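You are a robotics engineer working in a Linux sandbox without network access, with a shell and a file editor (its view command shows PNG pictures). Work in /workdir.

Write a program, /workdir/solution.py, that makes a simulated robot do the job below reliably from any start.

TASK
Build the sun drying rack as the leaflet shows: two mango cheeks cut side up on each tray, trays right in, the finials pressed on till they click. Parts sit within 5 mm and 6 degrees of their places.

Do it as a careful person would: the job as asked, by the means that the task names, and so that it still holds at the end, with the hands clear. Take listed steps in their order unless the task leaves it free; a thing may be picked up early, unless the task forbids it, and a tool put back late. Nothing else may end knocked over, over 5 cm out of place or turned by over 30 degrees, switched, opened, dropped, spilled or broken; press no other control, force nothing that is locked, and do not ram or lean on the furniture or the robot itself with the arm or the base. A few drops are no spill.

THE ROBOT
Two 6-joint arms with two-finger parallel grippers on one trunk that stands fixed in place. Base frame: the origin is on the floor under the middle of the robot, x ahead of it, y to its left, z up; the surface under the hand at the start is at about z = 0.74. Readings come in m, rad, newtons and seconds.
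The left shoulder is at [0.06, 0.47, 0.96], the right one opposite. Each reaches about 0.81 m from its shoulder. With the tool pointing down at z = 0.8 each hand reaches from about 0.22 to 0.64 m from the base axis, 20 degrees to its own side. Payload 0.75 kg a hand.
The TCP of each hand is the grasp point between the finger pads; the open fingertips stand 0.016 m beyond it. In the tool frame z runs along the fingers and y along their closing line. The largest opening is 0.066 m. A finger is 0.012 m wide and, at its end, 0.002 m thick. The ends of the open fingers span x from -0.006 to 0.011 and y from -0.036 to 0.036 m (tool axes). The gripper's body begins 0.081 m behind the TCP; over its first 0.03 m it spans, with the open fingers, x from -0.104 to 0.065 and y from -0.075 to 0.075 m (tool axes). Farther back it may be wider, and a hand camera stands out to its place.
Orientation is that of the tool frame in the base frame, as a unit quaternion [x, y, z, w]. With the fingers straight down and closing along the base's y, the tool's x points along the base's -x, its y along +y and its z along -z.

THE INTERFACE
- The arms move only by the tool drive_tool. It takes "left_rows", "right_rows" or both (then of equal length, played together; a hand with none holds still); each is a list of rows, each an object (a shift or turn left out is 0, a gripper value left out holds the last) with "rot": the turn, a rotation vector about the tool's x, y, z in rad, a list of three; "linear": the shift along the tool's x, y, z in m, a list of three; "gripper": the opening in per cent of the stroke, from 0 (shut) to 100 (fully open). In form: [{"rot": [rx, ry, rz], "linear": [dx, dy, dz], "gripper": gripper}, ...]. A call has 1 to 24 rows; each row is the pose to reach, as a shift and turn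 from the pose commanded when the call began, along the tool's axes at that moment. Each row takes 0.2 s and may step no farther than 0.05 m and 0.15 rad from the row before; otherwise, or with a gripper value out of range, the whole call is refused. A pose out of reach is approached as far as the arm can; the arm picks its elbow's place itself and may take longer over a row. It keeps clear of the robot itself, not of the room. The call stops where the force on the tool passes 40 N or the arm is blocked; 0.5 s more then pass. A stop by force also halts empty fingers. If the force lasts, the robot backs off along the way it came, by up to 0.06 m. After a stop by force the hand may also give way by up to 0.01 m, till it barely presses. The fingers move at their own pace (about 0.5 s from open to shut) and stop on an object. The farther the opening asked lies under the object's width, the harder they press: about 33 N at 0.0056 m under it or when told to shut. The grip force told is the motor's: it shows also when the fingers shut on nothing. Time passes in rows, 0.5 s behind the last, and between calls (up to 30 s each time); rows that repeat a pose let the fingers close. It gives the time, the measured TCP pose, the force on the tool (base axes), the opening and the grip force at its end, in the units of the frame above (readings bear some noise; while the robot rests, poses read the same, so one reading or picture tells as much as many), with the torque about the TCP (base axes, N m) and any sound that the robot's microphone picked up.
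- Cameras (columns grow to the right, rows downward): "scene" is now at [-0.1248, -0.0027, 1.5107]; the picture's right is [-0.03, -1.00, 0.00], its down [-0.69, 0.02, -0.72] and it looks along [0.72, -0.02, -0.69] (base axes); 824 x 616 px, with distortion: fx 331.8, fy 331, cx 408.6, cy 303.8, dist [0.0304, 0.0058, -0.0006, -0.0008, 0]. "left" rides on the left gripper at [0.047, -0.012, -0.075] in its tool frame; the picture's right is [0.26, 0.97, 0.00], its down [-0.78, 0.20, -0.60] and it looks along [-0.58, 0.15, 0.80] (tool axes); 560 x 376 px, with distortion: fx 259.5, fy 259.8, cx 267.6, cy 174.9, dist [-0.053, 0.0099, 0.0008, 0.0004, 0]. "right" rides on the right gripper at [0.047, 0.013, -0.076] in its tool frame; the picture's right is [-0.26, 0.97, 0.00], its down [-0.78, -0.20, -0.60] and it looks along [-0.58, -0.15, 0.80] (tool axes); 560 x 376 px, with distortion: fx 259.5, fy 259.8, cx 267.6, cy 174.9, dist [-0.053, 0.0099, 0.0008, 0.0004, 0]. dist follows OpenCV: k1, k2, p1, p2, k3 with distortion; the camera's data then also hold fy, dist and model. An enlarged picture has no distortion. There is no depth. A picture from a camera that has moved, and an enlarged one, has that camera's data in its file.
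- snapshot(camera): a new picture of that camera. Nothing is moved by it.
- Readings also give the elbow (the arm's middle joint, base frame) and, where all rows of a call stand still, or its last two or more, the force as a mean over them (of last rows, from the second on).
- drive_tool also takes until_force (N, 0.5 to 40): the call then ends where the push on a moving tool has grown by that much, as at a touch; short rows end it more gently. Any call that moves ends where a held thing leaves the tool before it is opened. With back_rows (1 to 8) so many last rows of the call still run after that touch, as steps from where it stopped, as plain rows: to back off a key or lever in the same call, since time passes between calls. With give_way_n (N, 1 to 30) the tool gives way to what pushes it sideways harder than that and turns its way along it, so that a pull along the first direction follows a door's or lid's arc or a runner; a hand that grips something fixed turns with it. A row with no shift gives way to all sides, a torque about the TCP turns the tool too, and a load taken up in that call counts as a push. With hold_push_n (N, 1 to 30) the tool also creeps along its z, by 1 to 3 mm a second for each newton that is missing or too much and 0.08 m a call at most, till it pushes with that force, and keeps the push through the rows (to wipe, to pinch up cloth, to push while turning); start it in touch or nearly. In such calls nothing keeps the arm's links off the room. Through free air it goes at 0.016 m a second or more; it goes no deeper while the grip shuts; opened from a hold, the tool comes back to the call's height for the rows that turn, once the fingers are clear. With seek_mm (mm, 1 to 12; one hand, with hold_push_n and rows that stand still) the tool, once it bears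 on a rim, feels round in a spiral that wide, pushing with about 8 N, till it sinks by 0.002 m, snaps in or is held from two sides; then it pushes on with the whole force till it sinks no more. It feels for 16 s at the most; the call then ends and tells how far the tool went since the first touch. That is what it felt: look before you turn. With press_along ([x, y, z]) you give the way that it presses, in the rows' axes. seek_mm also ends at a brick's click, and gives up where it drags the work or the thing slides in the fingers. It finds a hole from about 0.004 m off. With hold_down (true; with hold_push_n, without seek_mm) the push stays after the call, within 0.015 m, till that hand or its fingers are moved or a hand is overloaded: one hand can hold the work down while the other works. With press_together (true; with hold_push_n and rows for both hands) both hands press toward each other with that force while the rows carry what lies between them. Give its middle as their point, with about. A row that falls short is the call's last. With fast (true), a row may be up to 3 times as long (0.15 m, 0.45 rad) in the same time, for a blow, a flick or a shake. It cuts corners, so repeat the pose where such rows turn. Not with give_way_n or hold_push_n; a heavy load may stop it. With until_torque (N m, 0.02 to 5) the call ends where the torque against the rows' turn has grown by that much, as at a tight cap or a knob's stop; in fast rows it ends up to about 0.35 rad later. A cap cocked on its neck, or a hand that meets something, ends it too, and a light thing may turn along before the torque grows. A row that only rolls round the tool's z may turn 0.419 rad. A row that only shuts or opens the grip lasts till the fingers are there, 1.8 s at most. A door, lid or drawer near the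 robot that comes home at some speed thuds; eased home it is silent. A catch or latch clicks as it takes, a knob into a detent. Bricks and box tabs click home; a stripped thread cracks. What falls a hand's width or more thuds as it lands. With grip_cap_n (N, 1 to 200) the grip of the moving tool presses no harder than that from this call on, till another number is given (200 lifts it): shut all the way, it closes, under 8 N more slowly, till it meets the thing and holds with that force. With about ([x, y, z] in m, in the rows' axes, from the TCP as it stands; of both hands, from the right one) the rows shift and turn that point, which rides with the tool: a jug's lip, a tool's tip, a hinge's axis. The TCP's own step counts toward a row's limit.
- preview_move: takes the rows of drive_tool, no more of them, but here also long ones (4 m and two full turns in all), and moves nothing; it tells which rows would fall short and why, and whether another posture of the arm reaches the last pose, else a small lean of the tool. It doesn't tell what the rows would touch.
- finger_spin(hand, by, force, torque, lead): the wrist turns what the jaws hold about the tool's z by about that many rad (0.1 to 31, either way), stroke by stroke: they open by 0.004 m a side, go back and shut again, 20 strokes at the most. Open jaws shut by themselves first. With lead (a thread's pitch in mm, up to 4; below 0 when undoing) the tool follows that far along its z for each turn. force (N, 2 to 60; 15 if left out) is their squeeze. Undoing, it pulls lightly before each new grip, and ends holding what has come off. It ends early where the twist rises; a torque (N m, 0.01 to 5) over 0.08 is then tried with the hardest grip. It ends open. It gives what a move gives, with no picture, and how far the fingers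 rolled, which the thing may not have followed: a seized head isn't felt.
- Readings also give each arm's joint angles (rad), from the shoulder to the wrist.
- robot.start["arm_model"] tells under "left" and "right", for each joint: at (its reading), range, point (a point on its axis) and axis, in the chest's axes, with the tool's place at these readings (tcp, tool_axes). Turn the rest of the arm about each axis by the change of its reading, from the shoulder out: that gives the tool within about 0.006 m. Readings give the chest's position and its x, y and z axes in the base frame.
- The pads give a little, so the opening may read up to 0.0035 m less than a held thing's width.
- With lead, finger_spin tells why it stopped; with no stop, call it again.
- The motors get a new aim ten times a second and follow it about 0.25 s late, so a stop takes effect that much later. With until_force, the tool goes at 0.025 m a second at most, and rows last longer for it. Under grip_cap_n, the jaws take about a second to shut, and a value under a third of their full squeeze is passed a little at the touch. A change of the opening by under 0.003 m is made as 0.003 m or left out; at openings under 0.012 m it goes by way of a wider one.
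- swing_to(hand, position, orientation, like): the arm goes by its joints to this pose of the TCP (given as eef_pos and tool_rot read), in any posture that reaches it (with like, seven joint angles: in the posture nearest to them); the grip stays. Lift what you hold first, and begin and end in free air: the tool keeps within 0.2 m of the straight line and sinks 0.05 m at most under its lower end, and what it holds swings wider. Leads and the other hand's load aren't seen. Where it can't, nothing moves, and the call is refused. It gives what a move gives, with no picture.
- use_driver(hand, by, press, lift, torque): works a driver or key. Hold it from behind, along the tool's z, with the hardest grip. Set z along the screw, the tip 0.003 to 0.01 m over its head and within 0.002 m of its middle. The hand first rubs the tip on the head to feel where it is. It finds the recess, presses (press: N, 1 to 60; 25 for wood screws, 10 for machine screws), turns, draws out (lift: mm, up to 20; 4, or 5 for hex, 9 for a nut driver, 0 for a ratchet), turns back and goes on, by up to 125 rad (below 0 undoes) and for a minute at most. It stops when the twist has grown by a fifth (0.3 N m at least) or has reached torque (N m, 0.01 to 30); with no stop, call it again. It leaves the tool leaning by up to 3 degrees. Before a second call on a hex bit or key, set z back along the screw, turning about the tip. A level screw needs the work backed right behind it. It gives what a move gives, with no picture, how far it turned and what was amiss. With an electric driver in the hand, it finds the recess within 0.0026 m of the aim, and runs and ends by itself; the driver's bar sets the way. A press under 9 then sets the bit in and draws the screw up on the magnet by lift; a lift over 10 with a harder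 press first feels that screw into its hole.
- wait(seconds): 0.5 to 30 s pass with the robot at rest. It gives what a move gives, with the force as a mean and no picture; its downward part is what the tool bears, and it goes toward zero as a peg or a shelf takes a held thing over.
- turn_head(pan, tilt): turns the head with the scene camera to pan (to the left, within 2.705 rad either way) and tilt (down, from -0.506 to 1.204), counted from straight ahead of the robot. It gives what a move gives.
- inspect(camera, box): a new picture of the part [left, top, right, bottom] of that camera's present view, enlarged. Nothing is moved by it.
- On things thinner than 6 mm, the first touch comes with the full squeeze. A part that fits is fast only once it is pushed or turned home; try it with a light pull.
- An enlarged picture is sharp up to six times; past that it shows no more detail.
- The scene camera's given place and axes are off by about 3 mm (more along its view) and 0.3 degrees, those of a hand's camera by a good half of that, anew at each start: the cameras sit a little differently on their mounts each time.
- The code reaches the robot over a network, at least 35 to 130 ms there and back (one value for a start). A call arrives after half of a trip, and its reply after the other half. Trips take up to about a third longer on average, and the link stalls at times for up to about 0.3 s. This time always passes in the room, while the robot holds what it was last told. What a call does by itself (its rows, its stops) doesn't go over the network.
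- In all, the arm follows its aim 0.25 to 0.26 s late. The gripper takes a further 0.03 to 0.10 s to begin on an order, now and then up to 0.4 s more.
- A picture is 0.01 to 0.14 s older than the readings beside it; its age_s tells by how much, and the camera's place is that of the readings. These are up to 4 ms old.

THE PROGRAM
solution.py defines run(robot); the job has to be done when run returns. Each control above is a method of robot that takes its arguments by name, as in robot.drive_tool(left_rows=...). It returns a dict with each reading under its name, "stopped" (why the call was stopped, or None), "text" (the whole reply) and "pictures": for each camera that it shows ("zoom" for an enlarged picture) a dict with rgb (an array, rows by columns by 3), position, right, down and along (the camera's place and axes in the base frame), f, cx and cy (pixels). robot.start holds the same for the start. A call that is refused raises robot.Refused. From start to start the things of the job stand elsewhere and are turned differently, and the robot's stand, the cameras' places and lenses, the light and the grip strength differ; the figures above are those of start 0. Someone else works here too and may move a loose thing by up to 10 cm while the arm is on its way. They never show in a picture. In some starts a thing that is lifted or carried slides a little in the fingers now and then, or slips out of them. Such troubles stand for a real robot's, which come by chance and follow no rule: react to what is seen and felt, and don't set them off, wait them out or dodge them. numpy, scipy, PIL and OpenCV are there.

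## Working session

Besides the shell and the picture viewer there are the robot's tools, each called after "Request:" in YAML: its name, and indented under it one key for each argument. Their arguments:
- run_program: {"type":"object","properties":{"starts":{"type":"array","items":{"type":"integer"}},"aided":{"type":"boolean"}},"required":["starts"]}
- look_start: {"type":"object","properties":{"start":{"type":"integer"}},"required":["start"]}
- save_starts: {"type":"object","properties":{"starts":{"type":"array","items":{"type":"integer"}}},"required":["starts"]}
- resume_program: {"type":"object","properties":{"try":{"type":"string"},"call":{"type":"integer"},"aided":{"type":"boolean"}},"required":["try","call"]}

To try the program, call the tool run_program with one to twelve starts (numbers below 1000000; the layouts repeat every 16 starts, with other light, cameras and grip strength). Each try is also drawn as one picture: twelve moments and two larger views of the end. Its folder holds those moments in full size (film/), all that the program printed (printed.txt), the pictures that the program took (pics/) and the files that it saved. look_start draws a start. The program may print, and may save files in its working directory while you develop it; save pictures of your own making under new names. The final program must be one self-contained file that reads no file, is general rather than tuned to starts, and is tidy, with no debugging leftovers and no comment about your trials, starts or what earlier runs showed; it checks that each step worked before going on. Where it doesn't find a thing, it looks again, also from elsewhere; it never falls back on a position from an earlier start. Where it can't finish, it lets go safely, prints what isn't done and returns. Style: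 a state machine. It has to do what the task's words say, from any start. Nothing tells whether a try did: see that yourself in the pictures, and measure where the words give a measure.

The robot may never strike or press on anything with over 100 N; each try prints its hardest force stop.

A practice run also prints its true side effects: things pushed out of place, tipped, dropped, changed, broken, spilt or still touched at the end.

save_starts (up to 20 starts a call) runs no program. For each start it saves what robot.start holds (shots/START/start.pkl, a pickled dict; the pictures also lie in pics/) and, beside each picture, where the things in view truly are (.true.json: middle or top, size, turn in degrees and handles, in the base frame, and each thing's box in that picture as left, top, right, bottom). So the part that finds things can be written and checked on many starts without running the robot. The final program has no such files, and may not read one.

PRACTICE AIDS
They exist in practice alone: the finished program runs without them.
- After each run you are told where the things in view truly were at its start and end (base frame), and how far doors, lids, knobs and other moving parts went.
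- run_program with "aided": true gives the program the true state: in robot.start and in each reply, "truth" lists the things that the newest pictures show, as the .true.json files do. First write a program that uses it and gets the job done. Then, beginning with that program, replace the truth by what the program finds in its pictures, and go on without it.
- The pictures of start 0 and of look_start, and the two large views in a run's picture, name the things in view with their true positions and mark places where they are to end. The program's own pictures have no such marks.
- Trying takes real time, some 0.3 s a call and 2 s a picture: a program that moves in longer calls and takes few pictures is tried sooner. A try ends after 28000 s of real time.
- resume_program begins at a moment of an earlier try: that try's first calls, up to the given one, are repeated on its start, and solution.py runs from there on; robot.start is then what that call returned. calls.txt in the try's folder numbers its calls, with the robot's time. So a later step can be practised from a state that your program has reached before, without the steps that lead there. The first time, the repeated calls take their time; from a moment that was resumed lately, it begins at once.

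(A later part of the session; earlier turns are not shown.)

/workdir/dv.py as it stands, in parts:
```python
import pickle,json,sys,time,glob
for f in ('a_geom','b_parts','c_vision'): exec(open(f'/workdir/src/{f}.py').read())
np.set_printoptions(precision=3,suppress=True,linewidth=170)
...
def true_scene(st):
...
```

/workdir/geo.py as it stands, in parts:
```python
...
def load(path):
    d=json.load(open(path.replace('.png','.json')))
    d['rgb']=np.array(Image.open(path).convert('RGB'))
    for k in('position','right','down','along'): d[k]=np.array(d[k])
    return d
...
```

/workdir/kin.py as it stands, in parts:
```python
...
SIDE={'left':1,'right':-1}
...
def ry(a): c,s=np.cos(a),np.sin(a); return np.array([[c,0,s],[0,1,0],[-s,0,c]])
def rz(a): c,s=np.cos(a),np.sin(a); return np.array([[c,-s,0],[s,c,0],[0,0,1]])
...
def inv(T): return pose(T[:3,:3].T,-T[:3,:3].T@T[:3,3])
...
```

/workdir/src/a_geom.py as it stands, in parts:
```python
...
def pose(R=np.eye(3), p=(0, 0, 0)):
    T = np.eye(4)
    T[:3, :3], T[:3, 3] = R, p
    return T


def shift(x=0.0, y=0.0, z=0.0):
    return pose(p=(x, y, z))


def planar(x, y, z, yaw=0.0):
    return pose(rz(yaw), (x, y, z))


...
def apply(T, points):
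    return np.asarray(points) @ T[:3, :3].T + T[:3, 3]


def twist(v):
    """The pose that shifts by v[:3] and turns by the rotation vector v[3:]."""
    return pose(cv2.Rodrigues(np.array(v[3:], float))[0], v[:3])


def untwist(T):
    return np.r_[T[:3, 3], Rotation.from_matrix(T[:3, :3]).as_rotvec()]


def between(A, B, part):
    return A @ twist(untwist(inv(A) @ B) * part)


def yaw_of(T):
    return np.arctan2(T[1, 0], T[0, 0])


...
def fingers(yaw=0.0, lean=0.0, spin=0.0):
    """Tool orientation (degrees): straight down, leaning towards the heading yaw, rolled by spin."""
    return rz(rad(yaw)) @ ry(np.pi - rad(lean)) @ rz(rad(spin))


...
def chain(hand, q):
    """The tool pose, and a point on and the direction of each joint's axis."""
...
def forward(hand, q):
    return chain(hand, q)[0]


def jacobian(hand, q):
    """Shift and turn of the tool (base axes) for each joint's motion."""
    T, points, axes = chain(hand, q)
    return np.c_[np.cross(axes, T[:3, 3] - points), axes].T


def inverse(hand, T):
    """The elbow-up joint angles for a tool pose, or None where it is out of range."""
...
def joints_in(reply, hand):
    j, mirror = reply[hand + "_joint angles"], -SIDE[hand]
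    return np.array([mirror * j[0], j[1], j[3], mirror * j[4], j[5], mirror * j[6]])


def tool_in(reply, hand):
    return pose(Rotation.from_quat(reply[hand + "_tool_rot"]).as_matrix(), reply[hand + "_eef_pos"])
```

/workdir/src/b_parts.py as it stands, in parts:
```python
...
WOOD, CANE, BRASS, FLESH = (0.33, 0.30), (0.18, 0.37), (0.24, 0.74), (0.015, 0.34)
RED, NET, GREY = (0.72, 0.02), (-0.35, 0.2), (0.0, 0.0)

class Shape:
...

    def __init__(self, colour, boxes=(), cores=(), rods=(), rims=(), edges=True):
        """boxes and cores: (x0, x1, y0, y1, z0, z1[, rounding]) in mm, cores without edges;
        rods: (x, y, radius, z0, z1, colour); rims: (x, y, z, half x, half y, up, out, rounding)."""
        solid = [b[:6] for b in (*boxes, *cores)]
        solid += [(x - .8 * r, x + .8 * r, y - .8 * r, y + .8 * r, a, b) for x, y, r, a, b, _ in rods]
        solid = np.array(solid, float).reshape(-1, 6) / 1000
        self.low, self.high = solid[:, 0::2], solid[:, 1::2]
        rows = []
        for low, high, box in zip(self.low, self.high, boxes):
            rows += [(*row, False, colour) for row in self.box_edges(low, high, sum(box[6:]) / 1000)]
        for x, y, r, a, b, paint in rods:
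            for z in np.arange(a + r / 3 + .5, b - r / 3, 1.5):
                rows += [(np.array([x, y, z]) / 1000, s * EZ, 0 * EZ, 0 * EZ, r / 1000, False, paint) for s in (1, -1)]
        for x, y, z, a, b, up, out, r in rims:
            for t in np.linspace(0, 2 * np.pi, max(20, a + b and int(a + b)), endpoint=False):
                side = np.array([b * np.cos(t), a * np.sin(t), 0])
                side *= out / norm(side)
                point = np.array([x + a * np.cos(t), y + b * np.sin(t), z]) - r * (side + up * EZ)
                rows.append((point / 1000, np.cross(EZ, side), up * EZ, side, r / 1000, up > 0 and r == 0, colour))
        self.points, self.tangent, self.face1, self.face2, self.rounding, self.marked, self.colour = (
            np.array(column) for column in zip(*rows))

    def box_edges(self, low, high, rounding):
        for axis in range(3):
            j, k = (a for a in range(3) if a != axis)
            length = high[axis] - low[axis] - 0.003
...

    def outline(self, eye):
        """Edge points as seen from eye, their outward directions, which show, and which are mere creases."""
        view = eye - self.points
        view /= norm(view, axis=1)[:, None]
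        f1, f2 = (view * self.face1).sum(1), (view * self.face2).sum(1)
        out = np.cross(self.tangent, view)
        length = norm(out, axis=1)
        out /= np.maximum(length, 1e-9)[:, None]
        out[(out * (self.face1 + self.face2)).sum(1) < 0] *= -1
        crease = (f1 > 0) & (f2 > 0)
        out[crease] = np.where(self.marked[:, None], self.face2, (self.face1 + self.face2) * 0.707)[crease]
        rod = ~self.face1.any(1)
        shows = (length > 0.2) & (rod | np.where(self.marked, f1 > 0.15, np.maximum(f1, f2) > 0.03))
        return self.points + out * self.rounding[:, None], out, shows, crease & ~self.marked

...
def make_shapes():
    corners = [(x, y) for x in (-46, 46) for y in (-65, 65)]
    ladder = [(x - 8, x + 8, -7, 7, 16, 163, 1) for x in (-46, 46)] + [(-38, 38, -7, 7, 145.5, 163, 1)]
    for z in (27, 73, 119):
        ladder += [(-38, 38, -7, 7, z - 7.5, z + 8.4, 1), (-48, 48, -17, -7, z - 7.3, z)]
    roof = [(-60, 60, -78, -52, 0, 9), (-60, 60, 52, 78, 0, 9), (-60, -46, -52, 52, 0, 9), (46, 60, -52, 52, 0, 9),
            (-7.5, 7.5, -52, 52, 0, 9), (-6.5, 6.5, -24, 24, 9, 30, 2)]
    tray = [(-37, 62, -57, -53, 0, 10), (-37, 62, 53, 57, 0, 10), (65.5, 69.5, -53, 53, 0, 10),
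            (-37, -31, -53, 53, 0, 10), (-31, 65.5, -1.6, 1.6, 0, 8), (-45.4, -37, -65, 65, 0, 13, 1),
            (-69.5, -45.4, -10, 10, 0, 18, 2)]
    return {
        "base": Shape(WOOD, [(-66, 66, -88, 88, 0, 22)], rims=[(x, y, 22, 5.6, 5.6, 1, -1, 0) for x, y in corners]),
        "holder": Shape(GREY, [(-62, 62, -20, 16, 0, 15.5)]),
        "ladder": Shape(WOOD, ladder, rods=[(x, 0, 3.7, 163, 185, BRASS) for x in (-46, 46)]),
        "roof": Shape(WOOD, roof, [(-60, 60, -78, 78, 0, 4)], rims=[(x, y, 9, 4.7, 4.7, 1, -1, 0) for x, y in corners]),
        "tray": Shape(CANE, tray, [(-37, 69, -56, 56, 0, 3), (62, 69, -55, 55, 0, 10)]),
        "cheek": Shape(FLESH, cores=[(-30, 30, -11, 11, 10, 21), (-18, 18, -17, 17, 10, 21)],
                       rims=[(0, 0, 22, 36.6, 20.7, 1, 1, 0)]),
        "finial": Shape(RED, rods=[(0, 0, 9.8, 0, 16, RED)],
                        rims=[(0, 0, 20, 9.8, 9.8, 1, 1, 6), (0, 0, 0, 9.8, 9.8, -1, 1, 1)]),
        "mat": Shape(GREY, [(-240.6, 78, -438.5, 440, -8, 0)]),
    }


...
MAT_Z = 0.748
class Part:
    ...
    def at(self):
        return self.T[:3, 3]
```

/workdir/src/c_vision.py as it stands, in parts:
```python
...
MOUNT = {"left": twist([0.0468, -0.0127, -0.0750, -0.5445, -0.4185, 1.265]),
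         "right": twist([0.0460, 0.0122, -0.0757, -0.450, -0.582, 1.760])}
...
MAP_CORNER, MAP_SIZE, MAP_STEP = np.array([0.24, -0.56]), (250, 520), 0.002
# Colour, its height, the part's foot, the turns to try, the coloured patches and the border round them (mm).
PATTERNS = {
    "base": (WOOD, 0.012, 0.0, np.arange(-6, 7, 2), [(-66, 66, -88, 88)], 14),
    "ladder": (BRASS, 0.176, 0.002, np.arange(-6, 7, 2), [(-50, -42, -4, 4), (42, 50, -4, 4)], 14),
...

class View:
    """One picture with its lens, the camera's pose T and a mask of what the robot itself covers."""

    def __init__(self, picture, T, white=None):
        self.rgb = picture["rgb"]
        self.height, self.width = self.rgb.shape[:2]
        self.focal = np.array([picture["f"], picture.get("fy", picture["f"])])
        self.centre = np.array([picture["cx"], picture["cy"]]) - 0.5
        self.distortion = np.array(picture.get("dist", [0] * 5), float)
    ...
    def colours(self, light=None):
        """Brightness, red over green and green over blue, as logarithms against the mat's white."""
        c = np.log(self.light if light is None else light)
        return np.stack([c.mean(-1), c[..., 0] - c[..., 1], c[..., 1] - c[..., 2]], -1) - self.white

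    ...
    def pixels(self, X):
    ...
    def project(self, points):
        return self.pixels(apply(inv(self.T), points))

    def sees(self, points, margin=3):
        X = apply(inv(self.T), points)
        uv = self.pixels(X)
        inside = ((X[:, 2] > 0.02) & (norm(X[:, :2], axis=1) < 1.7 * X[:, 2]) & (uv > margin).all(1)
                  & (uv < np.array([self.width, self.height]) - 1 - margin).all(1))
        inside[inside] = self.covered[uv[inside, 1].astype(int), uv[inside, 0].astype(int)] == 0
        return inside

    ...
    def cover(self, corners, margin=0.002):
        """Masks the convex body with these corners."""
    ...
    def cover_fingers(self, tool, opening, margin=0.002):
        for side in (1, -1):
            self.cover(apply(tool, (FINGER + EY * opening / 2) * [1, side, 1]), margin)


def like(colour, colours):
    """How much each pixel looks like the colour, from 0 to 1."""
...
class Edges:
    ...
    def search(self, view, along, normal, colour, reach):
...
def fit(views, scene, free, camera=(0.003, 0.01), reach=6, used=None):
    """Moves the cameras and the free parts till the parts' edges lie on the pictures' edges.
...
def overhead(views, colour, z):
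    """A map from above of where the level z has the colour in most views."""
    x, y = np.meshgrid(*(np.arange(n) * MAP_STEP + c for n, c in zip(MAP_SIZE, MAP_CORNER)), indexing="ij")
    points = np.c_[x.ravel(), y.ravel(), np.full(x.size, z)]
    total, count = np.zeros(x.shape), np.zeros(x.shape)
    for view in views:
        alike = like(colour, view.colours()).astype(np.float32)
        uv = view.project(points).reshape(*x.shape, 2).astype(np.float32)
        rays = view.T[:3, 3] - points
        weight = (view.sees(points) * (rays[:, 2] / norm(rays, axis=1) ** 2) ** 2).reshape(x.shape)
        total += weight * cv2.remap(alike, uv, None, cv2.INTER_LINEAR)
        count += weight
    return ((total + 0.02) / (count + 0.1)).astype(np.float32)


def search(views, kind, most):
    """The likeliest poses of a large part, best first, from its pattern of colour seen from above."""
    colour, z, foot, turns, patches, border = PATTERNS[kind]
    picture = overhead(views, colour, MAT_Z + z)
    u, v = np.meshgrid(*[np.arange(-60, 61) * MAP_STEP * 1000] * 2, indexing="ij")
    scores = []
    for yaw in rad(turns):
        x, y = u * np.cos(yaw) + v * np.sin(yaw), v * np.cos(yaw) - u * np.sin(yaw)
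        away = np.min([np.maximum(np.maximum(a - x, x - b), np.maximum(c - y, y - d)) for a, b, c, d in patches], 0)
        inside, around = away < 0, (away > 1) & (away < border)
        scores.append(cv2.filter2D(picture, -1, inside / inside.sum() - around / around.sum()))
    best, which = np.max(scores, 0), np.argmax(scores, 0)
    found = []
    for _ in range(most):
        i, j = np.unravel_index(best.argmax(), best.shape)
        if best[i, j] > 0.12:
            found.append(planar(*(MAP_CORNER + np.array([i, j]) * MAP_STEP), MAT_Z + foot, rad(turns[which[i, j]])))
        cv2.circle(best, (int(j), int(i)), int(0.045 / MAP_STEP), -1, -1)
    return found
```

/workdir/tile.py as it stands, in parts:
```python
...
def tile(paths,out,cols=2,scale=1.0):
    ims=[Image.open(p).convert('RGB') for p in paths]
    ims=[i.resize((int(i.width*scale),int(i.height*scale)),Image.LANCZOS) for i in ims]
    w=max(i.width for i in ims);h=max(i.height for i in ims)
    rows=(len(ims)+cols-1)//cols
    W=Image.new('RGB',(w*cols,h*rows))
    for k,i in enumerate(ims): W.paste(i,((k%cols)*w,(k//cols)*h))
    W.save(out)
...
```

View /workdir/pics/a.png

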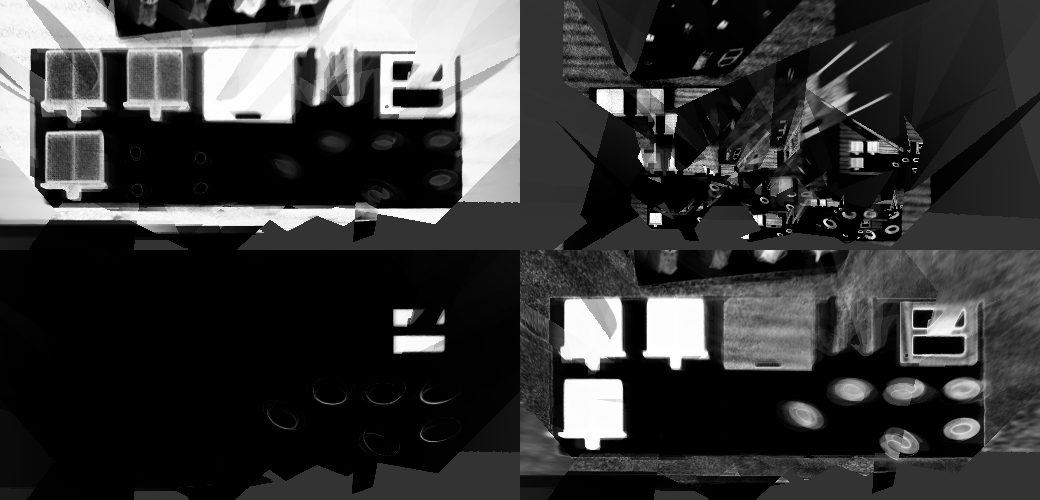

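```bash
cd /workdir && python3 - <<'E'
s=open('src/c_vision.py').read()
s=s.replace("        alike = like(colour, view.colours()).astype(np.float32)\n","        alike = np.exp(-(norm(view.colours()[..., 1:] - colour, axis=2) / (0.3 * norm(colour))) ** 4).astype(np.float32)\n")
s=s.replace("[(-66, 66, -88, 88)], 14","[(-73, 73, -91, 91)], 10")
s=s.replace("(total + 0.02) / (count + 0.1)","total / (count + 0.1)")
s=s.replace("        cv2.circle(best, (int(j), int(i)), int(0.045 / MAP_STEP), -1, -1)","        cv2.circle(best, (int(j), int(i)), int((0.03 if kind == \"ladder\" else 0.08) / MAP_STEP), -1, -1)")
open('src/c_vision.py','w').write(s)
s=open('src/b_parts.py').read()
s=s.replace("(-0.35, 0.2)","(-0.39, 0.26)")
open('src/b_parts.py','w').write(s)
E
cat > src/d_arm.py <<'E'
# ---------------------------------------------------------------- moving

STROKE = 0.066
# How far each joint rests from its aim after moving up, and after moving down.
USUAL_LAG = np.array([[-0.002, -0.008, -0.008, -0.004, -0.001, -0.004], [0.002, 0.021, 0.005, 0.004, 0.006, 0.004]])
# The spread of the joints' zero errors, and of the camera's place and turn on its mount.
ERROR_SPREAD = np.array([0.02, 0.015, 0.015, 0.04, 0.04, 0.04, 0.002, 0.002, 0.002, 0.004, 0.004, 0.004])


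class Trouble(Exception):
    """A step did not go as planned."""


def finger_balls():
    balls = []
    for back in (1, 6, 12, 19, 27, 36, 47, 60, 78):
        r, half = min(1 + 0.135 * back, 11), min(6 + 0.31 * back, 24)
        balls += [(2 + x, r, 16 - back, r + 0.5) for x in np.linspace(r * 0.7 - half, half - r * 0.7, 3)]
    return np.array(balls) / 1000


FINGER_BALLS = finger_balls()
BODY_BALLS = np.array([(x, y, -98, 19) for x in (-7, 7) for y in np.linspace(-59, 59, 6)]
                      + [(52, 0, -80, 19), (-45, 0, -125, 18), (-82, 0, -117, 31), (0, 0, -140, 36),
                         (0, 0, -195, 48)]) / 1000


def hand_balls(opening):
    finger = FINGER_BALLS + [0, opening / 2, 0, 0]
    return np.r_[finger, finger * [1, -1, 1, 1], BODY_BALLS]


def placed(T, balls):
    return np.c_[apply(T, balls[:, :3]), balls[:, 3]]


class Arm:
    """One arm: its readings, its calibration, what it holds, and moves that allow for the joints' friction."""

    def __init__(self, robot, hand):
        self.robot, self.hand = robot, hand
        self.errors = np.zeros(12)
        self.bias = np.eye(4)
        self.sightings = []
        self.white = None
        self.held, self.grip = None, None
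        self.lag, self.heading = USUAL_LAG.copy(), np.zeros(6)
        self.read(robot.start)
        self.aim = tool_in(robot.start, hand)
        self.goal = self.q

    def read(self, reply):
        self.reply = reply
        self.opening = reply[self.hand + "_opening"]
        self.q = joints_in(reply, self.hand)
        gap = tool_in(reply, self.hand)[:3, 3] - forward(self.hand, self.q)[:3, 3]
        J = jacobian(self.hand, self.q)[:3, :3]
        self.q[:3] += 0.5 * np.linalg.solve(J.T @ J + 0.003 * np.eye(3), J.T @ gap)
        self.carry_along()

    def carry_along(self):
        if self.held:
            self.held.T = self.tool() @ self.grip

    def tool(self, q=None):
        return self.bias @ forward(self.hand, (self.q if q is None else q) + self.errors[:6])

    def joints_for(self, T):
        q = inverse(self.hand, inv(self.bias) @ T)
        return None if q is None else q - self.errors[:6]

    def mount(self):
        return twist(self.errors[6:]) @ MOUNT[self.hand]

    def camera_by(self, errors, q):
        return forward(self.hand, q + errors[:6]) @ twist(errors[6:]) @ MOUNT[self.hand]

    def balls(self, q=None, opening=None):
        T, points, _ = chain(self.hand, (self.q if q is None else q) + self.errors[:6])
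        forearm = points[3] + np.linspace(0.15, 1, 6)[:, None] * (points[2] - points[3])
        return np.r_[placed(self.bias @ T, hand_balls(self.opening if opening is None else opening)),
                     np.c_[forearm, np.full(6, 0.04)]]

    # -- calibration

    def learn(self, view):
        """Keeps a located camera pose for the calibration."""
        doubt = np.linalg.inv(view.information + np.eye(6)) + np.diag(np.repeat([0.0007, 0.0025], 3) ** 2)
        self.sightings.append((view.q, view.T, np.linalg.cholesky(np.linalg.inv(doubt)).T))

    def calibrate(self):
        information, pull = np.diag(ERROR_SPREAD ** -2), -self.errors / ERROR_SPREAD ** 2
        for q, T, weight in self.sightings:
            camera, tool = self.camera_by(self.errors, q), forward(self.hand, q + self.errors[:6])
            J = np.c_[jacobian(self.hand, q + self.errors[:6]), np.kron(np.eye(2), tool[:3, :3])]
            J[:3] += np.cross(J[3:].T, camera[:3, 3] - tool[:3, 3]).T
            J = weight @ np.kron(np.eye(2), camera[:3, :3].T) @ J
            miss = weight @ untwist(inv(camera) @ T)
            trust = 1 / (1 + miss @ miss / 16)
            information, pull = information + trust * J.T @ J, pull + trust * J.T @ miss
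        self.errors = self.errors + np.linalg.solve(information, pull)

    # -- motion

    def command(self, aims, opening=None, **options):
        """Sends commanded tool poses, in as many calls as they need."""
        poses, last = [], self.aim
        for aim in aims:
            step = untwist(inv(last) @ aim)
            count = int(max(norm(step[:3]) / 0.047, norm(step[3:]) / 0.143)) + 1
            poses += [between(last, aim, (k + 1) / count) for k in range(count)]
            last = aim
        for first in range(0, len(poses), 24):
            steps = [untwist(inv(self.aim) @ T) for T in poses[first:first + 24]]
            rows = [{"linear": s[:3].tolist(), "rot": s[3:].tolist()} for s in steps]
            if opening is not None:
                rows[0]["gripper"] = float(np.clip(100 * opening / STROKE, 0, 100))
            reply = self.robot.drive_tool(**{self.hand + "_rows": rows}, **options)
            self.aim = poses[first:first + 24][-1]
            self.read(reply)
            if reply["stopped"] or "out of reach" in reply["text"]:
                self.aim, self.goal, self.heading = tool_in(reply, self.hand), self.q, np.zeros(6)
                raise Trouble(f"the {self.hand} arm was stopped: {reply['stopped'] or 'out of reach'}")

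    def expected_lag(self):
        return self.lag.mean(0) + self.heading * (self.lag[0] - self.lag[1]) / 2

    def follow(self, path, opening=None, free=True, **options):
        """Goes through joint angles, one to a row. In free air it learns the lag from where it ends."""
        aims = []
        for q in path:
            self.heading = np.clip(self.heading + (q - self.goal) / 0.0006, -1, 1)
            self.goal = q
            aims.append(forward(self.hand, q - self.expected_lag()))
        self.command(aims, opening, **options)
        if free:
            miss = self.q - self.goal
            for side, sign in enumerate((1, -1)):
                self.lag[side] += 0.8 * miss * (self.heading * sign > 0.9)
            self.lag = np.clip(self.lag, USUAL_LAG - 0.02, USUAL_LAG + 0.02)
            self.lag += np.outer([-0.5, 0.5], np.maximum(self.lag[0] - self.lag[1], 0))

    def paced(self, corners, speed):
        """Rows along a chain of joint angles that start and end gently; speed in m/s."""
        corners = np.array(corners)
        tools = [forward(self.hand, q) for q in corners]
        steps = [untwist(inv(a) @ b) for a, b in zip(tools, tools[1:])]
        lengths = [max(norm(s[:3]), norm(s[3:]) * 0.3, np.abs(d).max() * 0.15, 1e-6)
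                   for s, d in zip(steps, np.diff(corners, axis=0))]
        marks = np.r_[0, np.cumsum(lengths)]
        count = int(marks[-1] / speed / 0.2 * 1.3) + 2
        t = np.arange(1, count + 1) / count
        eased = 0.35 * t + 0.65 * t * t * (3 - 2 * t)
        return np.stack([np.interp(eased * marks[-1], marks, joint) for joint in corners.T], 1)

    def line(self, start, end, about=np.eye(4)):
        """Joint angles along a straight move of the frame about (in the tool), or None if out of reach."""
        a, b = start @ about, end @ about
        step = untwist(inv(a) @ b)
        count = int(max(norm(step[:3]) / 0.012, norm(step[3:]) / 0.06)) + 1
        path = [self.joints_for(between(a, b, k / count) @ inv(about)) for k in range(count + 1)]
        if any(q is None for q in path) or np.abs(np.diff(path, axis=0)).max() > 0.6:
            return None
        return path

    def slide(self, T, speed=0.06, **options):
        """Moves the tool straight to T."""
        path = self.line(self.tool(self.goal), T)
        if path is None:
            raise Trouble(f"the {self.hand} arm can't reach")
        self.follow(self.paced(path, speed), **options)

    def miss(self, T, about=np.eye(4)):
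        step = untwist(inv(T @ about) @ self.tool() @ about)
        return max(norm(step[:3]), 0.06 * norm(step[3:]))

    def settle(self, T, within=0.0007, about=np.eye(4), tries=4):
        """Nudges the joints till the frame about (in the tool) is where it is with the tool at T."""
        q = self.joints_for(T)
        if q is None:
            raise Trouble(f"the {self.hand} arm can't reach")
        for _ in range(tries):
            if self.miss(T, about) < within:
                break
            off = q - self.q
            self.goal = np.where(np.abs(off) > np.array([6, 7, 10, 25, 20, 30]) * within / 7, self.q, q)
            self.heading = np.where(self.goal != q, np.sign(off), self.heading)
            self.follow([(self.goal + q) / 2, q])

    def set_fingers(self, opening, force=None):
        self.command([self.aim], opening, **({} if force is None else {"grip_cap_n": force}))


E
cat > src/e_world.py <<'E'
# ---------------------------------------------------------------- what stands where

ON_MAT = np.array([0.01, 0.01, 0, 0, 0, 0.1])
TABLE_Z = MAT_Z - 0.008


class World:
    """Both arms, the parts as last seen, and the looking and path finding that rest on them."""

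    def __init__(self, robot):
        self.robot = robot
        self.left, self.right = Arm(robot, "left"), Arm(robot, "right")
        self.parts = []
        self.base = None

    def other(self, arm):
        return self.left if arm is self.right else self.right

    def all(self, *kinds):
        return [part for part in self.parts if part.kind in kinds]

    # -- keeping clear

    def gap(self, balls, ignore=()):
        """The least distance from the balls to the table, the room, the leaflet and the parts."""
        (x, y, z), r = balls[:, :3].T, balls[:, 3]
        gaps = [z - TABLE_Z, y + 0.60, np.maximum(x - 0.17, z - 0.90)]
        if self.base:
            behind = (self.base.at[0] + 0.086 + 0.25 * (z - TABLE_Z) - x) * 0.97
            gaps.append(np.maximum(behind, np.abs(y - self.base.at[1]) - 0.25))
        least = (np.min(gaps, 0) - r).min()
        for part in self.parts:
            if part not in ignore:
                least = min(least, part.shape.distance(apply(inv(part.T), balls[:, :3]), r, least))
        return least

    def room(self, arm, q, opening=None, ignore=()):
        """How much room the arm, and what it holds, has at these joint angles."""
        balls, other = arm.balls(q, opening), self.other(arm).balls()[len(FINGER_BALLS) * 2 - 30:]
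        if arm.held:
            balls = np.r_[balls, placed(arm.tool(q) @ arm.grip, arm.held.shape.balls)]
        apart = norm(balls[:, None, :3] - other[:, :3], axis=2) - balls[:, 3:] - other[:, 3]
        return min(apart.min() - 0.02, self.gap(balls, (arm.held, *ignore)))

    def passable(self, arm, path, margin, opening):
        """Whether the path keeps the margin; near its ends, what room the ends have will do."""
        if path is None:
            return False
        spots = np.array([arm.tool(q)[:3, 3] for q in path])
        need = np.full(len(path), margin)
        for end in (0, -1):
            need = np.minimum(need, self.room(arm, path[end], opening) - 0.001 + 0.2 * norm(spots - spots[end], axis=1))
        return all(self.room(arm, path[k], opening) > need[k] for k in np.argsort(np.arange(len(path)) * 0.382 % 1))

    def travel(self, arm, T, opening=None, speed=0.18, margin=0.014):
        """Takes the tool to T, round whatever is in the way. A held part keeps its attitude."""
        widest = arm.opening if opening is None else max(opening, arm.opening)
        start, end = arm.tool(arm.goal), arm.joints_for(T)
        if end is None:
            raise Trouble(f"the {arm.hand} arm can't reach")

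        def leg(a, b):
            if arm.held:
                return arm.line(a, b, arm.grip)
            qa, qb = arm.goal if a is start else arm.joints_for(a), arm.joints_for(b)
            if qa is None or qb is None:
                return None
            return list(np.linspace(qa, qb, int(np.abs((qb - qa) * [6, 6, 4, 2, 2, 1]).max() / 0.12) + 2))

        for route in self.routes(arm, start, T):
            legs = [leg(a, b) for a, b in zip(route, route[1:])]
            if all(legs) and self.passable(arm, sum(legs, []), margin, widest):
                arm.follow(arm.paced(sum(legs, []), speed), opening)
                return
        raise Trouble(f"no clear way for the {arm.hand} arm")

    def routes(self, arm, start, end):
        """Ways from start to end, the shorter first: straight, or by points above or drawn back."""
        yield [start, end]
        home = -rz(rad(30) * -SIDE[arm.hand])[:, 0]
        offsets = [np.array([0, 0, up]) + back * way for up in (0, 0.025, 0.06, 0.12, 0.2) for back in (0, 0.05, 0.11)
                   for way in ([-EX, home] if back else [-EX])]
        found = []
        for a in offsets:
            for b in offsets:
                A, B = shift(*a) @ start, shift(*b) @ end
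                found.append((norm(a) + norm(b) + norm(A[:3, 3] - B[:3, 3]), [start, A, B, end]))
        for _, route in sorted(found, key=lambda item: item[0])[1:]:
            yield route
        if not arm.held:
            rest = self.rest_pose(arm)
            for up in (0, 0.04, 0.1):
                yield [start, shift(z=up) @ start, rest, shift(z=up) @ end, end]

    @staticmethod
    def rest_pose(arm):
        side = SIDE[arm.hand]
        return pose(fingers(-25 * side, 15), (0.34, 0.36 * side, 1.02))

    def rest(self, arm):
        if arm.miss(self.rest_pose(arm)) > 0.03:
            self.travel(arm, self.rest_pose(arm))

    # -- looking

    def picture(self, arm, around=None):
        """A picture from the arm's camera, enlarged to the points around if they are given."""
        camera = arm.tool() @ arm.mount()
        if around is None:
            reply = self.robot.snapshot(camera=arm.hand)
        else:
            lens = View(self.robot.start["pictures"][arm.hand], camera, np.zeros(3))
            uv, size = lens.project(around), np.array([lens.width, lens.height])
            half = size * np.clip((np.ptp(uv, axis=0) / size).max() + 0.06, 0.25, 1) / 2
            middle = np.clip((uv.min(0) + uv.max(0)) / 2, half, size - half)
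            reply = self.robot.inspect(camera=arm.hand, box=np.r_[middle - half, middle + half].tolist())
        view = View(next(iter(reply["pictures"].values())), camera, arm.white)
        view.arm, view.q = arm, arm.q
        self.mask_hands(view, arm, arm.tool(), arm.opening)
        return view

    def mask_hands(self, view, arm, tool, opening):
        other = self.other(arm)
        view.cover_fingers(tool, opening)
        view.cover_fingers(other.tool(), other.opening, 0.0015)
        for *centre, r in other.balls()[2 * len(FINGER_BALLS):]:
            view.cover(centre + 0.8 * r * np.array([(x, y, z) for x in (-1, 1) for y in (-1, 1) for z in (-1, 1)]), 0)

    @staticmethod
    def aimed(arm, target, heading, elevation, distance, roll=0.0, off_axis=42.0):
        """The tool pose that shows the target between the fingers, seen along heading from elevation (degrees)."""
        sight = fingers(heading, 90 - elevation, roll)
        R = sight @ ry(rad(off_axis))
        return pose(R, target - distance * sight[:, 2] - R @ MOUNT[arm.hand][:3, 3])

    def survey(self):
        """Looks over the mat with both hands, calibrates the arms and finds every part."""
        views = []
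        for arm in (self.left, self.right):
            self.travel(arm, self.rest_pose(arm), STROKE)
        for arm in (self.left, self.right):
            side, own = SIDE[arm.hand], []
            for x, y, heading, elevation, distance, roll in SURVEY:
                self.travel(arm, self.aimed(arm, np.array([x, y * side - 0.04, MAT_Z]), heading * side, elevation,
                                            distance, roll * side))
                own.append(self.picture(arm))
            self.rest(arm)
            arm.white = np.median([view.white for view in own], 0)
            for view in own:
                view.white = arm.white
            views += own
        self.parts = []
        self.adjust_on_spots(views)
        self.find_large_parts(views)
        for _ in range(3):
            shares = fit(views, self.parts, {part: ON_MAT for part in self.parts}, (0.001, 0.003), reach=4)
            self.recalibrate(views)
        self.parts = [part for part in self.parts if shares[part][1] > 0.3]

    def recalibrate(self, views):
        for arm in (self.left, self.right):
            arm.sightings = []
        for view in views:
            view.arm.learn(view)
        for arm in (self.left, self.right):
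            arm.calibrate()
        for view in views:
            view.T = view.arm.camera_by(view.arm.errors, view.q)

    def adjust_on_spots(self, views):
        """Solves for the arms' errors and the places of the finials and cheeks together, view by view."""
        arms, marks, seen = (self.left, self.right), [], []

        def misses(x):
            errors, places = dict(zip(arms, x[:24].reshape(2, 12))), x[24:].reshape(-1, 2)
            out = [x[:24] / np.tile(ERROR_SPREAD, 2) / 2]
            for view, which, uv in seen:
                points = np.c_[places[which], [marks[k][1][2] for k in which]]
                out.append((view.pixels(apply(inv(view.arm.camera_by(errors[view.arm], view.q)), points)) - uv).ravel())
            return np.concatenate(out)

        for view in views:
            view.T = view.arm.camera_by(view.arm.errors, view.q)
            found = spots(view)
            if not found:
                continue
            which = self.match(found, marks, 0.05)
            for k, spot in enumerate(found):
                if which[k] is None:
                    which[k] = len(marks)
                    marks.append(spot)
            seen.append((view, which, view.project([place for _, place, _ in found])))
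            x = np.concatenate([arm.errors for arm in arms] + [place[:2] for _, place, _ in marks])
            x = least_squares(misses, x, loss="cauchy", f_scale=2, x_scale=0.01, max_nfev=25).x
            for arm, errors in zip(arms, x[:24].reshape(2, 12)):
                arm.errors = errors
            for mark, place in zip(marks, x[24:].reshape(-1, 2)):
                mark[1][:2] = place
        for view in views:
            view.T = view.arm.camera_by(view.arm.errors, view.q)
        for kind, place, yaw in (spot for view in views for spot in spots(view)):
            if all(norm(part.at[:2] - place[:2]) > 0.018 for part in self.parts):
                self.parts.append(Part(kind, planar(*place[:2], MAT_Z, yaw)))

    @staticmethod
    def match(found, marks, reach):
        """For each spot the index of its mark, or None, under the common shift that explains most of them."""
        if not marks:
            return [None] * len(found)
        apart = np.array([[mark[1] - spot[1] + (mark[0] != spot[0]) for mark in marks] for spot in found])
        shifts = [np.zeros(3)] + [d for d in apart.reshape(-1, 3) if norm(d) < reach]
        best = min(shifts, key=lambda d: np.minimum(norm(apart - d, axis=2).min(1), 0.018).sum() + 0.25 * norm(d))
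        return [int(d.argmin()) if d.min() < 0.018 else None for d in norm(apart - best, axis=2)]

    def find_large_parts(self, views):
        for kind, count in (("ladder", 2), ("base", 1), ("roof", 1), ("tray", 3)):
            for T in search(views, kind, count + 2):
                if len(self.all(kind)) < count:
                    turns = (0, np.pi) if kind == "ladder" else (0,)
                    self.confirm(views, [Part(kind, T @ planar(0, 0, 0, turn)) for turn in turns])
        if not self.all("base"):
            raise Trouble("the base was not found")
        self.base = self.all("base")[0]
        self.confirm(views, [Part("mat", self.base.T)])
        for ladder in self.all("ladder"):
            self.parts.append(Part("holder", shift(z=MAT_Z - ladder.at[2]) @ ladder.T))

    def confirm(self, views, guesses):
        """Fits each guess to the pictures and keeps the best one if its edges are really there."""
        scores = []
        for part in guesses:
            near = sorted(views, key=lambda view: -view.sees(apply(part.T, part.shape.points)).mean())[:6]
            count, share = fit(near, self.parts + [part], {part: ON_MAT}, (0.0002, 0.0005), 9, [part])[part]
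            scores.append(share * (count > 40))
        if max(scores) > 0.35:
            self.parts.append(guesses[int(np.argmax(scores))])


# The left hand's first looks, mirrored for the right: target x, y, heading, elevation, distance and roll.
SURVEY = ((0.42, 0.20, -20, 55, 0.30, 0), (0.42, 0.14, -45, 55, 0.30, 25), (0.43, 0.05, -30, 50, 0.30, -35),
          (0.46, -0.04, -55, 42, 0.33, 10), (0.55, 0.08, -35, 35, 0.30, -10), (0.45, 0.12, -75, 40, 0.24, 35),
          (0.50, 0.20, 10, 45, 0.27, -30), (0.53, 0.31, -10, 48, 0.32, 0), (0.45, 0.30, 15, 55, 0.27, 40))


E
python3 - <<'E'
s=open('/workdir/src/b_parts.py').read()
s=s.replace("""            np.array(column) for column in zip(*rows))
""","""            np.array(column) for column in zip(*rows))
        self.balls = np.c_[self.points[::1 + len(rows) // 120], np.full(len(rows[::1 + len(rows) // 120]), 0.002)]
        self.middle = (self.low.min(0) + self.high.max(0)) / 2
        self.reach = norm(self.high.max(0) - self.middle)
""")
s=s.replace("""    def outline(self, eye):""","""    def distance(self, centres, radii, within):
        \"\"\"The least distance from the balls to the solid, if that is under within.\"\"\"
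        near = norm(centres - self.middle, axis=1) - radii - self.reach < within
        if not near.any():
            return within
        out = np.maximum(self.low - centres[near, None], centres[near, None] - self.high)
        return (norm(np.maximum(out, 0), axis=2) + np.minimum(out.max(2), 0) - radii[near, None]).min()

    def outline(self, eye):""")
s=s.replace("cores=[(-30, 30, -11, 11, 10, 21), (-18, 18, -17, 17, 10, 21)]","cores=[(-35, 35, -8, 8, 12, 21), (-27, 27, -15, 15, 7, 21), (-14, 14, -20, 20, 12, 21),\n                                     (-14, 14, -8, 8, 0, 7)]")
s=s.replace("rods=[(0, 0, 9.8, 0, 16, RED)],","cores=[(-7, 7, -7, 7, 16, 19)], rods=[(0, 0, 9.8, 0, 16, RED)],")
s=s.replace("rims=(), edges=True)","rims=())").replace("max(20, a + b and int(a + b))","max(20, int(a + b))")
open('/workdir/src/b_parts.py','w').write(s)
s=open('/workdir/dv.py').read()
s=s.replace("('a_geom','b_parts','c_vision')","('a_geom','b_parts','c_vision','d_arm','e_world')")
open('/workdir/dv.py','w').write(s)
E
python3 t7.py | cut -c1-250 | grep true; python3 - <<'E'
from dv import *
class R: start=pickle.load(open('shots/5/start.pkl','rb'))
for st in(1,5,3):
  w=World(R); w.parts=true_scene(st); w.base=w.parts[0]
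  for arm in(w.left,w.right):
    side=SIDE[arm.hand]; o=w.other(arm); o.q=o.joints_for(w.rest_pose(o))
    for x,y,h,e,d,r in SURVEY:
        T=w.aimed(arm,np.array([x,y*side-.04,MAT_Z]),h*side,e,d,r*side); q=arm.joints_for(T)
        if st==1 or q is None or w.room(arm,q)<.04: print(st,arm.hand,T[:3,3],q,q is not None and round(w.room(arm,q),3))
E
```

```text
base [([0.574, -0.018], 0), ([0.476, 0.46], 0), ([0.366, 0.468], 0)] 0.8 true [[0.571, -0.017]]
ladder [([0.576, -0.152], 0), ([0.562, -0.218], 0), ([0.592, -0.216], 0)] 0.8 true [[0.575, -0.152], [0.575, -0.217]]
roof [([0.576, -0.36], 2)] 1.0 true [[0.575, -0.359]]
tray [([0.574, 0.168], 0), ([0.574, 0.332], 0), ([0.41, 0.332], 0), ([0.654, 0.17], -180)] 1.1 true [[0.573, 0.168], [0.573, 0.333], [0.411, 0.333]]
base [([0.534, -0.066], 0), ([0.484, -0.534], 0), ([0.658, 0.216], 0)] 0.7 true [[0.521, -0.067]]
ladder [([0.534, -0.27], 0), ([0.43, -0.266], 0), ([0.63, -0.27], 0)] 0.7 true [[0.525, -0.202], [0.525, -0.267]]
roof [([0.528, -0.41], 2)] 0.9 true [[0.525, -0.409]]
tray [([0.524, 0.118], 0), ([0.36, 0.282], 0), ([0.522, 0.28], 0), ([0.604, 0.12], -180)] 1.2 true [[0.523, 0.118], [0.523, 0.283], [0.361, 0.283]]
base [([0.568, -0.018], 0), ([0.468, 0.458], 0), ([0.416, -0.534], 0)] 0.7 true [[0.571, -0.017]]
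ladder [([0.576, -0.152], 0), ([0.484, -0.152], 0), ([0.496, -0.18], 6)] 0.7 true [[0.575, -0.152], [0.575, -0.217]]
roof [([0.578, -0.358], 2)] 0.8 true [[0.575, -0.359]]
tray [([0.408, 0.332], 0), ([0.572, 0.168], 0), ([0.57, 0.332], 0), ([0.652, 0.17], -180)] 1.2 true [[0.572, 0.168], [0.572, 0.333], [0.41, 0.333]]
1 left [0.298 0.218 0.914] [-0.785  0.14   1.904 -0.055  1.209 -0.413] 0.08
1 left [0.341 0.204 0.918] [-0.898  0.249  1.76   0.292  1.252  0.122] 0.082
1 left [0.299 0.087 0.898] [-0.86   0.305  1.772 -0.446  0.92  -0.556] 0.07
1 left [0.364 0.084 0.901] [-0.951  0.461  1.464  0.129  1.107  0.081] 0.105
1 left [0.405 0.154 0.856] [-0.702  0.389  1.768 -0.14   0.746 -0.116] 0.073
1 left [0.437 0.201 0.842] [-0.701  0.348  1.953  0.442  0.463  0.681] 0.05
1 left [0.358 0.138 0.863] [-0.796  0.275  1.949 -0.173  0.575 -1.226] 0.072
1 left [0.367 0.312 0.911] [-0.476  0.076  1.995  0.     1.07  -0.301] 0.127
1 left [0.341 0.251 0.896] [-0.786  0.365  1.701  0.223  1.466 -0.56 ] 0.101
1 right [ 0.297 -0.298  0.913] [ 0.608 -0.013  2.105  0.034  1.168  0.243] 0.08
1 right [ 0.341 -0.285  0.917] [ 0.753  0.074  2.008 -0.318  1.144 -0.231] 0.082
1 right [ 0.298 -0.167  0.898] [0.714 0.145 2.012 0.484 0.905 0.37 ] 0.069
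1 right [ 0.363 -0.164  0.9  ] [ 0.837  0.27   1.771 -0.123  0.979 -0.184] 0.068
1 right [ 0.404 -0.234  0.855] [ 0.539  0.265  1.974  0.21   0.688 -0.103] 0.022
1 right [ 0.437 -0.282  0.841] [ 0.516  0.236  2.143 -0.352  0.339 -0.917] 0.032
1 right [ 0.358 -0.217  0.863] [0.627 0.139 2.157 0.298 0.535 0.952] 0.069
1 right [ 0.367 -0.391  0.91 ] [ 0.252 -0.01   2.107 -0.     1.045  0.077] 0.104
1 right [ 0.34  -0.331  0.895] [ 0.636  0.217  1.935 -0.283  1.352  0.455] 0.048
3 right [ 0.404 -0.234  0.855] [ 0.539  0.265  1.974  0.21   0.688 -0.103] 0.025
3 right [ 0.437 -0.282  0.841] [ 0.516  0.236  2.143 -0.352  0.339 -0.917] -0.003
3 right [ 0.34  -0.331  0.895] [ 0.636  0.217  1.935 -0.283  1.352  0.455] 0.036
```

```bash
cd /workdir && python3 - <<'E'
s=open('src/c_vision.py').read()
a=s.index("# Colour, its height"); b=s.index("class View:")
s=s[:a]+'''# The turns to try, and layers of: colour, height over the mat, coloured patches and the border round them (mm).
PATTERNS = {
    "base": (np.arange(-6, 7, 2), [(WOOD, 3, [(-70, 76, -91, 91)], 8), (WOOD, 22, [(-76, 68, -91, 91)], 8)]),
    "ladder": (np.arange(-4, 5, 2), [(BRASS, 176, [(-51, -41, -4, 4), (41, 51, -4, 4)], 14),
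                                     (WOOD, 156, [(-56, 56, -8, 8)], 16)]),
    "roof": (np.arange(-90, 90, 4), [(NET, 6, [(-46, -8, -52, 52), (8, 46, -52, 52)], 12)]),
    "tray": (np.arange(-180, 180, 4), [(CANE, 8, [(-37, 69, -57, 57), (-45, -37, -65, 65), (-69, -45, -10, 10)], 14)]),
}


'''+s[b:]
a=s.index("    colour, z, foot, turns"); b=s.index("    best, which = ")
s=s[:a]+'''    turns, layers = PATTERNS[kind]
    u, v = np.meshgrid(*[np.arange(-60, 61) * MAP_STEP * 1000] * 2, indexing="ij")
    scores = np.zeros((len(turns), *MAP_SIZE), np.float32)
    for colour, z, patches, border in layers:
        picture = overhead(views, colour, MAT_Z + z / 1000)
        for score, yaw in zip(scores, rad(turns)):
            x, y = u * np.cos(yaw) + v * np.sin(yaw), v * np.cos(yaw) - u * np.sin(yaw)
            away = np.min([np.max([a - x, x - b, c - y, y - d], 0) for a, b, c, d in patches], 0)
            inside, around = away < 0, (away > 1) & (away < border)
            score += cv2.filter2D(picture, -1, inside / inside.sum() - around / around.sum()) / len(layers)
    foot = 0.002 if kind == "ladder" else 0
'''+s[b:]
open('src/c_vision.py','w').write(s)
s=open('src/e_world.py').read()
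a=s.index("# The left hand's first looks")
s=s[:a].rstrip()+"\n\n\n"
s=s.replace('''TABLE_Z = MAT_Z - 0.008
''','''TABLE_Z = MAT_Z - 0.008
# The first looks: target x, y and z, then the sight line's heading, elevation, length and roll.
SURVEY = {
    "left": ((0.42, 0.16, 0.75, -20, 55, 0.30, 0), (0.42, 0.10, 0.75, -45, 55, 0.30, 25),
             (0.43, 0.01, 0.75, -30, 50, 0.30, -35), (0.53, -0.12, 0.81, -55, 33, 0.36, 10),
             (0.55, 0.02, 0.76, -35, 38, 0.30, -10), (0.45, 0.08, 0.75, -70, 45, 0.26, 35),
             (0.50, 0.16, 0.75, 10, 45, 0.27, -30), (0.55, 0.27, 0.75, -10, 48, 0.32, 0),
             (0.45, 0.28, 0.75, 15, 55, 0.27, 40)),
    "right": ((0.42, -0.28, 0.75, 20, 55, 0.30, 0), (0.41, -0.20, 0.75, 45, 55, 0.30, -25),
              (0.42, -0.08, 0.75, 30, 50, 0.30, 35), (0.46, 0.00, 0.75, 55, 45, 0.35, -10),
              (0.56, -0.06, 0.78, 20, 38, 0.33, 10), (0.56, -0.20, 0.85, 5, 35, 0.31, 20),
              (0.56, -0.21, 0.85, 45, 35, 0.31, -20), (0.57, -0.37, 0.75, 5, 48, 0.36, 0),
              (0.43, -0.37, 0.75, -10, 55, 0.29, -40)),
}
''')
s=s.replace('''            side, own = SIDE[arm.hand], []
            for x, y, heading, elevation, distance, roll in SURVEY:
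                self.travel(arm, self.aimed(arm, np.array([x, y * side - 0.04, MAT_Z]), heading * side, elevation,
                                            distance, roll * side))
''','''            own = []
            for look in SURVEY[arm.hand]:
                self.travel(arm, self.aimed(arm, np.array(look[:3]), *look[3:]))
''')
open('src/e_world.py','w').write(s)
E
cat > src/z_dev.py <<'E'
# ---- development only
import pickle, time, zlib, base64, io, traceback
LOG, VIEWS, T0 = open("log.txt", "w"), [], time.time()
np.set_printoptions(precision=3, suppress=True, linewidth=200)
def log(*a):
    print(*a, file=LOG, flush=True)
def mm(T):
    v = untwist(T); return f"[{' '.join(f'{x*1e3:.1f}' for x in v[:3])} | {' '.join(f'{x:.1f}' for x in np.degrees(v[3:]))}]"
class Tap:
    def __init__(s, robot, first=0):
        s.robot, s.start, s.n, s.calls = robot, robot.start, first, []
    def __getattr__(s, name):
        def call(**kw):
            r = getattr(s.robot, name)(**kw); s.n += 1
            s.calls.append((s.n, name, kw, {k: v for k, v in r.items() if k != "pictures"}))
            extra = [x for x in r["text"].split("\n") if not x.startswith(("left_", "right_", "chest", "head", "t:")) and "joints allow" not in x]
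            if extra and name == "drive_tool": log("   #", s.n, r.get("t"), extra)
            return r
        return call
_picture = World.picture
def picture(self, arm, around=None):
    v = _picture(self, arm, around); v.n = self.robot.n; v.model = v.T; v.scene = None; VIEWS.append(v); return v
World.picture = picture
_fit = fit
def fit(views, scene, free, *a, **k):
    r = _fit(views, scene, free, *a, **k)
    for v in views: v.scene = [(p.kind, p.T.copy()) for p in scene]
    return r
def dump(tap):
    out = [dict(n=v.n, hand=v.arm.hand, q=v.q, T=v.T, model=v.model, white=v.white, scene=v.scene, cover=zlib.compress(v.covered.tobytes()),
                lens=dict(f=v.focal[0], fy=v.focal[1], cx=v.centre[0] + .5, cy=v.centre[1] + .5, dist=v.distortion)) for v in VIEWS]
    pickle.dump((out, tap.calls), open("log.pkl", "wb"))
E
cat > src/x1.py <<'E'
def run(robot):
    tap = Tap(robot); w = World(tap)
    try:
        w.survey()
        log("survey done", tap.n, time.time() - T0)
        for p in w.parts: log(p.kind, p.at.round(4), round(np.degrees(yaw_of(p.T)), 1))
        for a in (w.left, w.right): log(a.hand, (a.errors * 1e3).round(1))
        print(len(w.parts))
        a = w.right; rng = np.random.default_rng(0)
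        for T in (pose(fingers(0, 45), w.base.at + [-.03, -.03, .2]), pose(fingers(30, 20), [.4, -.2, .83])):
            w.travel(a, T); log("travel", mm(inv(T) @ a.tool()), (a.q - a.goal) * 1e3)
            for k in range(8):
                G = shift(*rng.normal(0, .002, 3)) @ T @ twist(np.r_[0, 0, 0, rng.normal(0, .01, 3)]) if k < 6 else shift(z=-.015 * (k - 5)) @ T
                if k >= 6: a.slide(G, .03); log("  slide", mm(inv(G) @ a.tool()), (a.q - a.goal) * 1e3)
                for i in range(4):
                    n = tap.n; a.settle(G, .0005, tries=1)
                    if tap.n > n: log(k, i, mm(inv(G) @ a.tool()), ((a.q - a.joints_for(G)) * 1e3).round(1), a.heading.round())
            log((a.lag * 1e3).round())
    except Exception:
        traceback.print_exc(); log(traceback.format_exc())
    dump(tap)
E
cat > mk.sh <<'E'
#!/bin/bash
cd /workdir/src; cat [a-h]_*.py z_dev.py "$@" > ../solution.py; python3 -m py_compile ../solution.py
E
chmod +x mk.sh; ./mk.sh x1.py; python3 - <<'E'
from dv import *
class R: start=pickle.load(open('shots/5/start.pkl','rb'))
for st in(1,5,3):
  w=World(R); w.parts=true_scene(st); w.base=w.parts[0]
  for arm in(w.left,w.right):
    side=SIDE[arm.hand]; o=w.other(arm); o.q=o.joints_for(w.rest_pose(o)); q0=arm.joints_for(w.rest_pose(arm))
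    for l in SURVEY[arm.hand]:
        T=w.aimed(arm,np.array(l[:3]),*l[3:]); q=arm.joints_for(T)
        r=q is not None and min(w.room(arm,x) for x in np.linspace(q0,q,10)); q0=q
        if q is None or r<.045: print(st,arm.hand,l,T[:3,3],q,r)
    print(min(w.room(arm,x) for x in np.linspace(q0,arm.joints_for(w.rest_pose(arm)),10)))
E
```

```text
0.1069461700588557
0.07349476886458775
0.11096543697644916
0.07349476886458775
0.10774531660248146
0.07349476886458775
```

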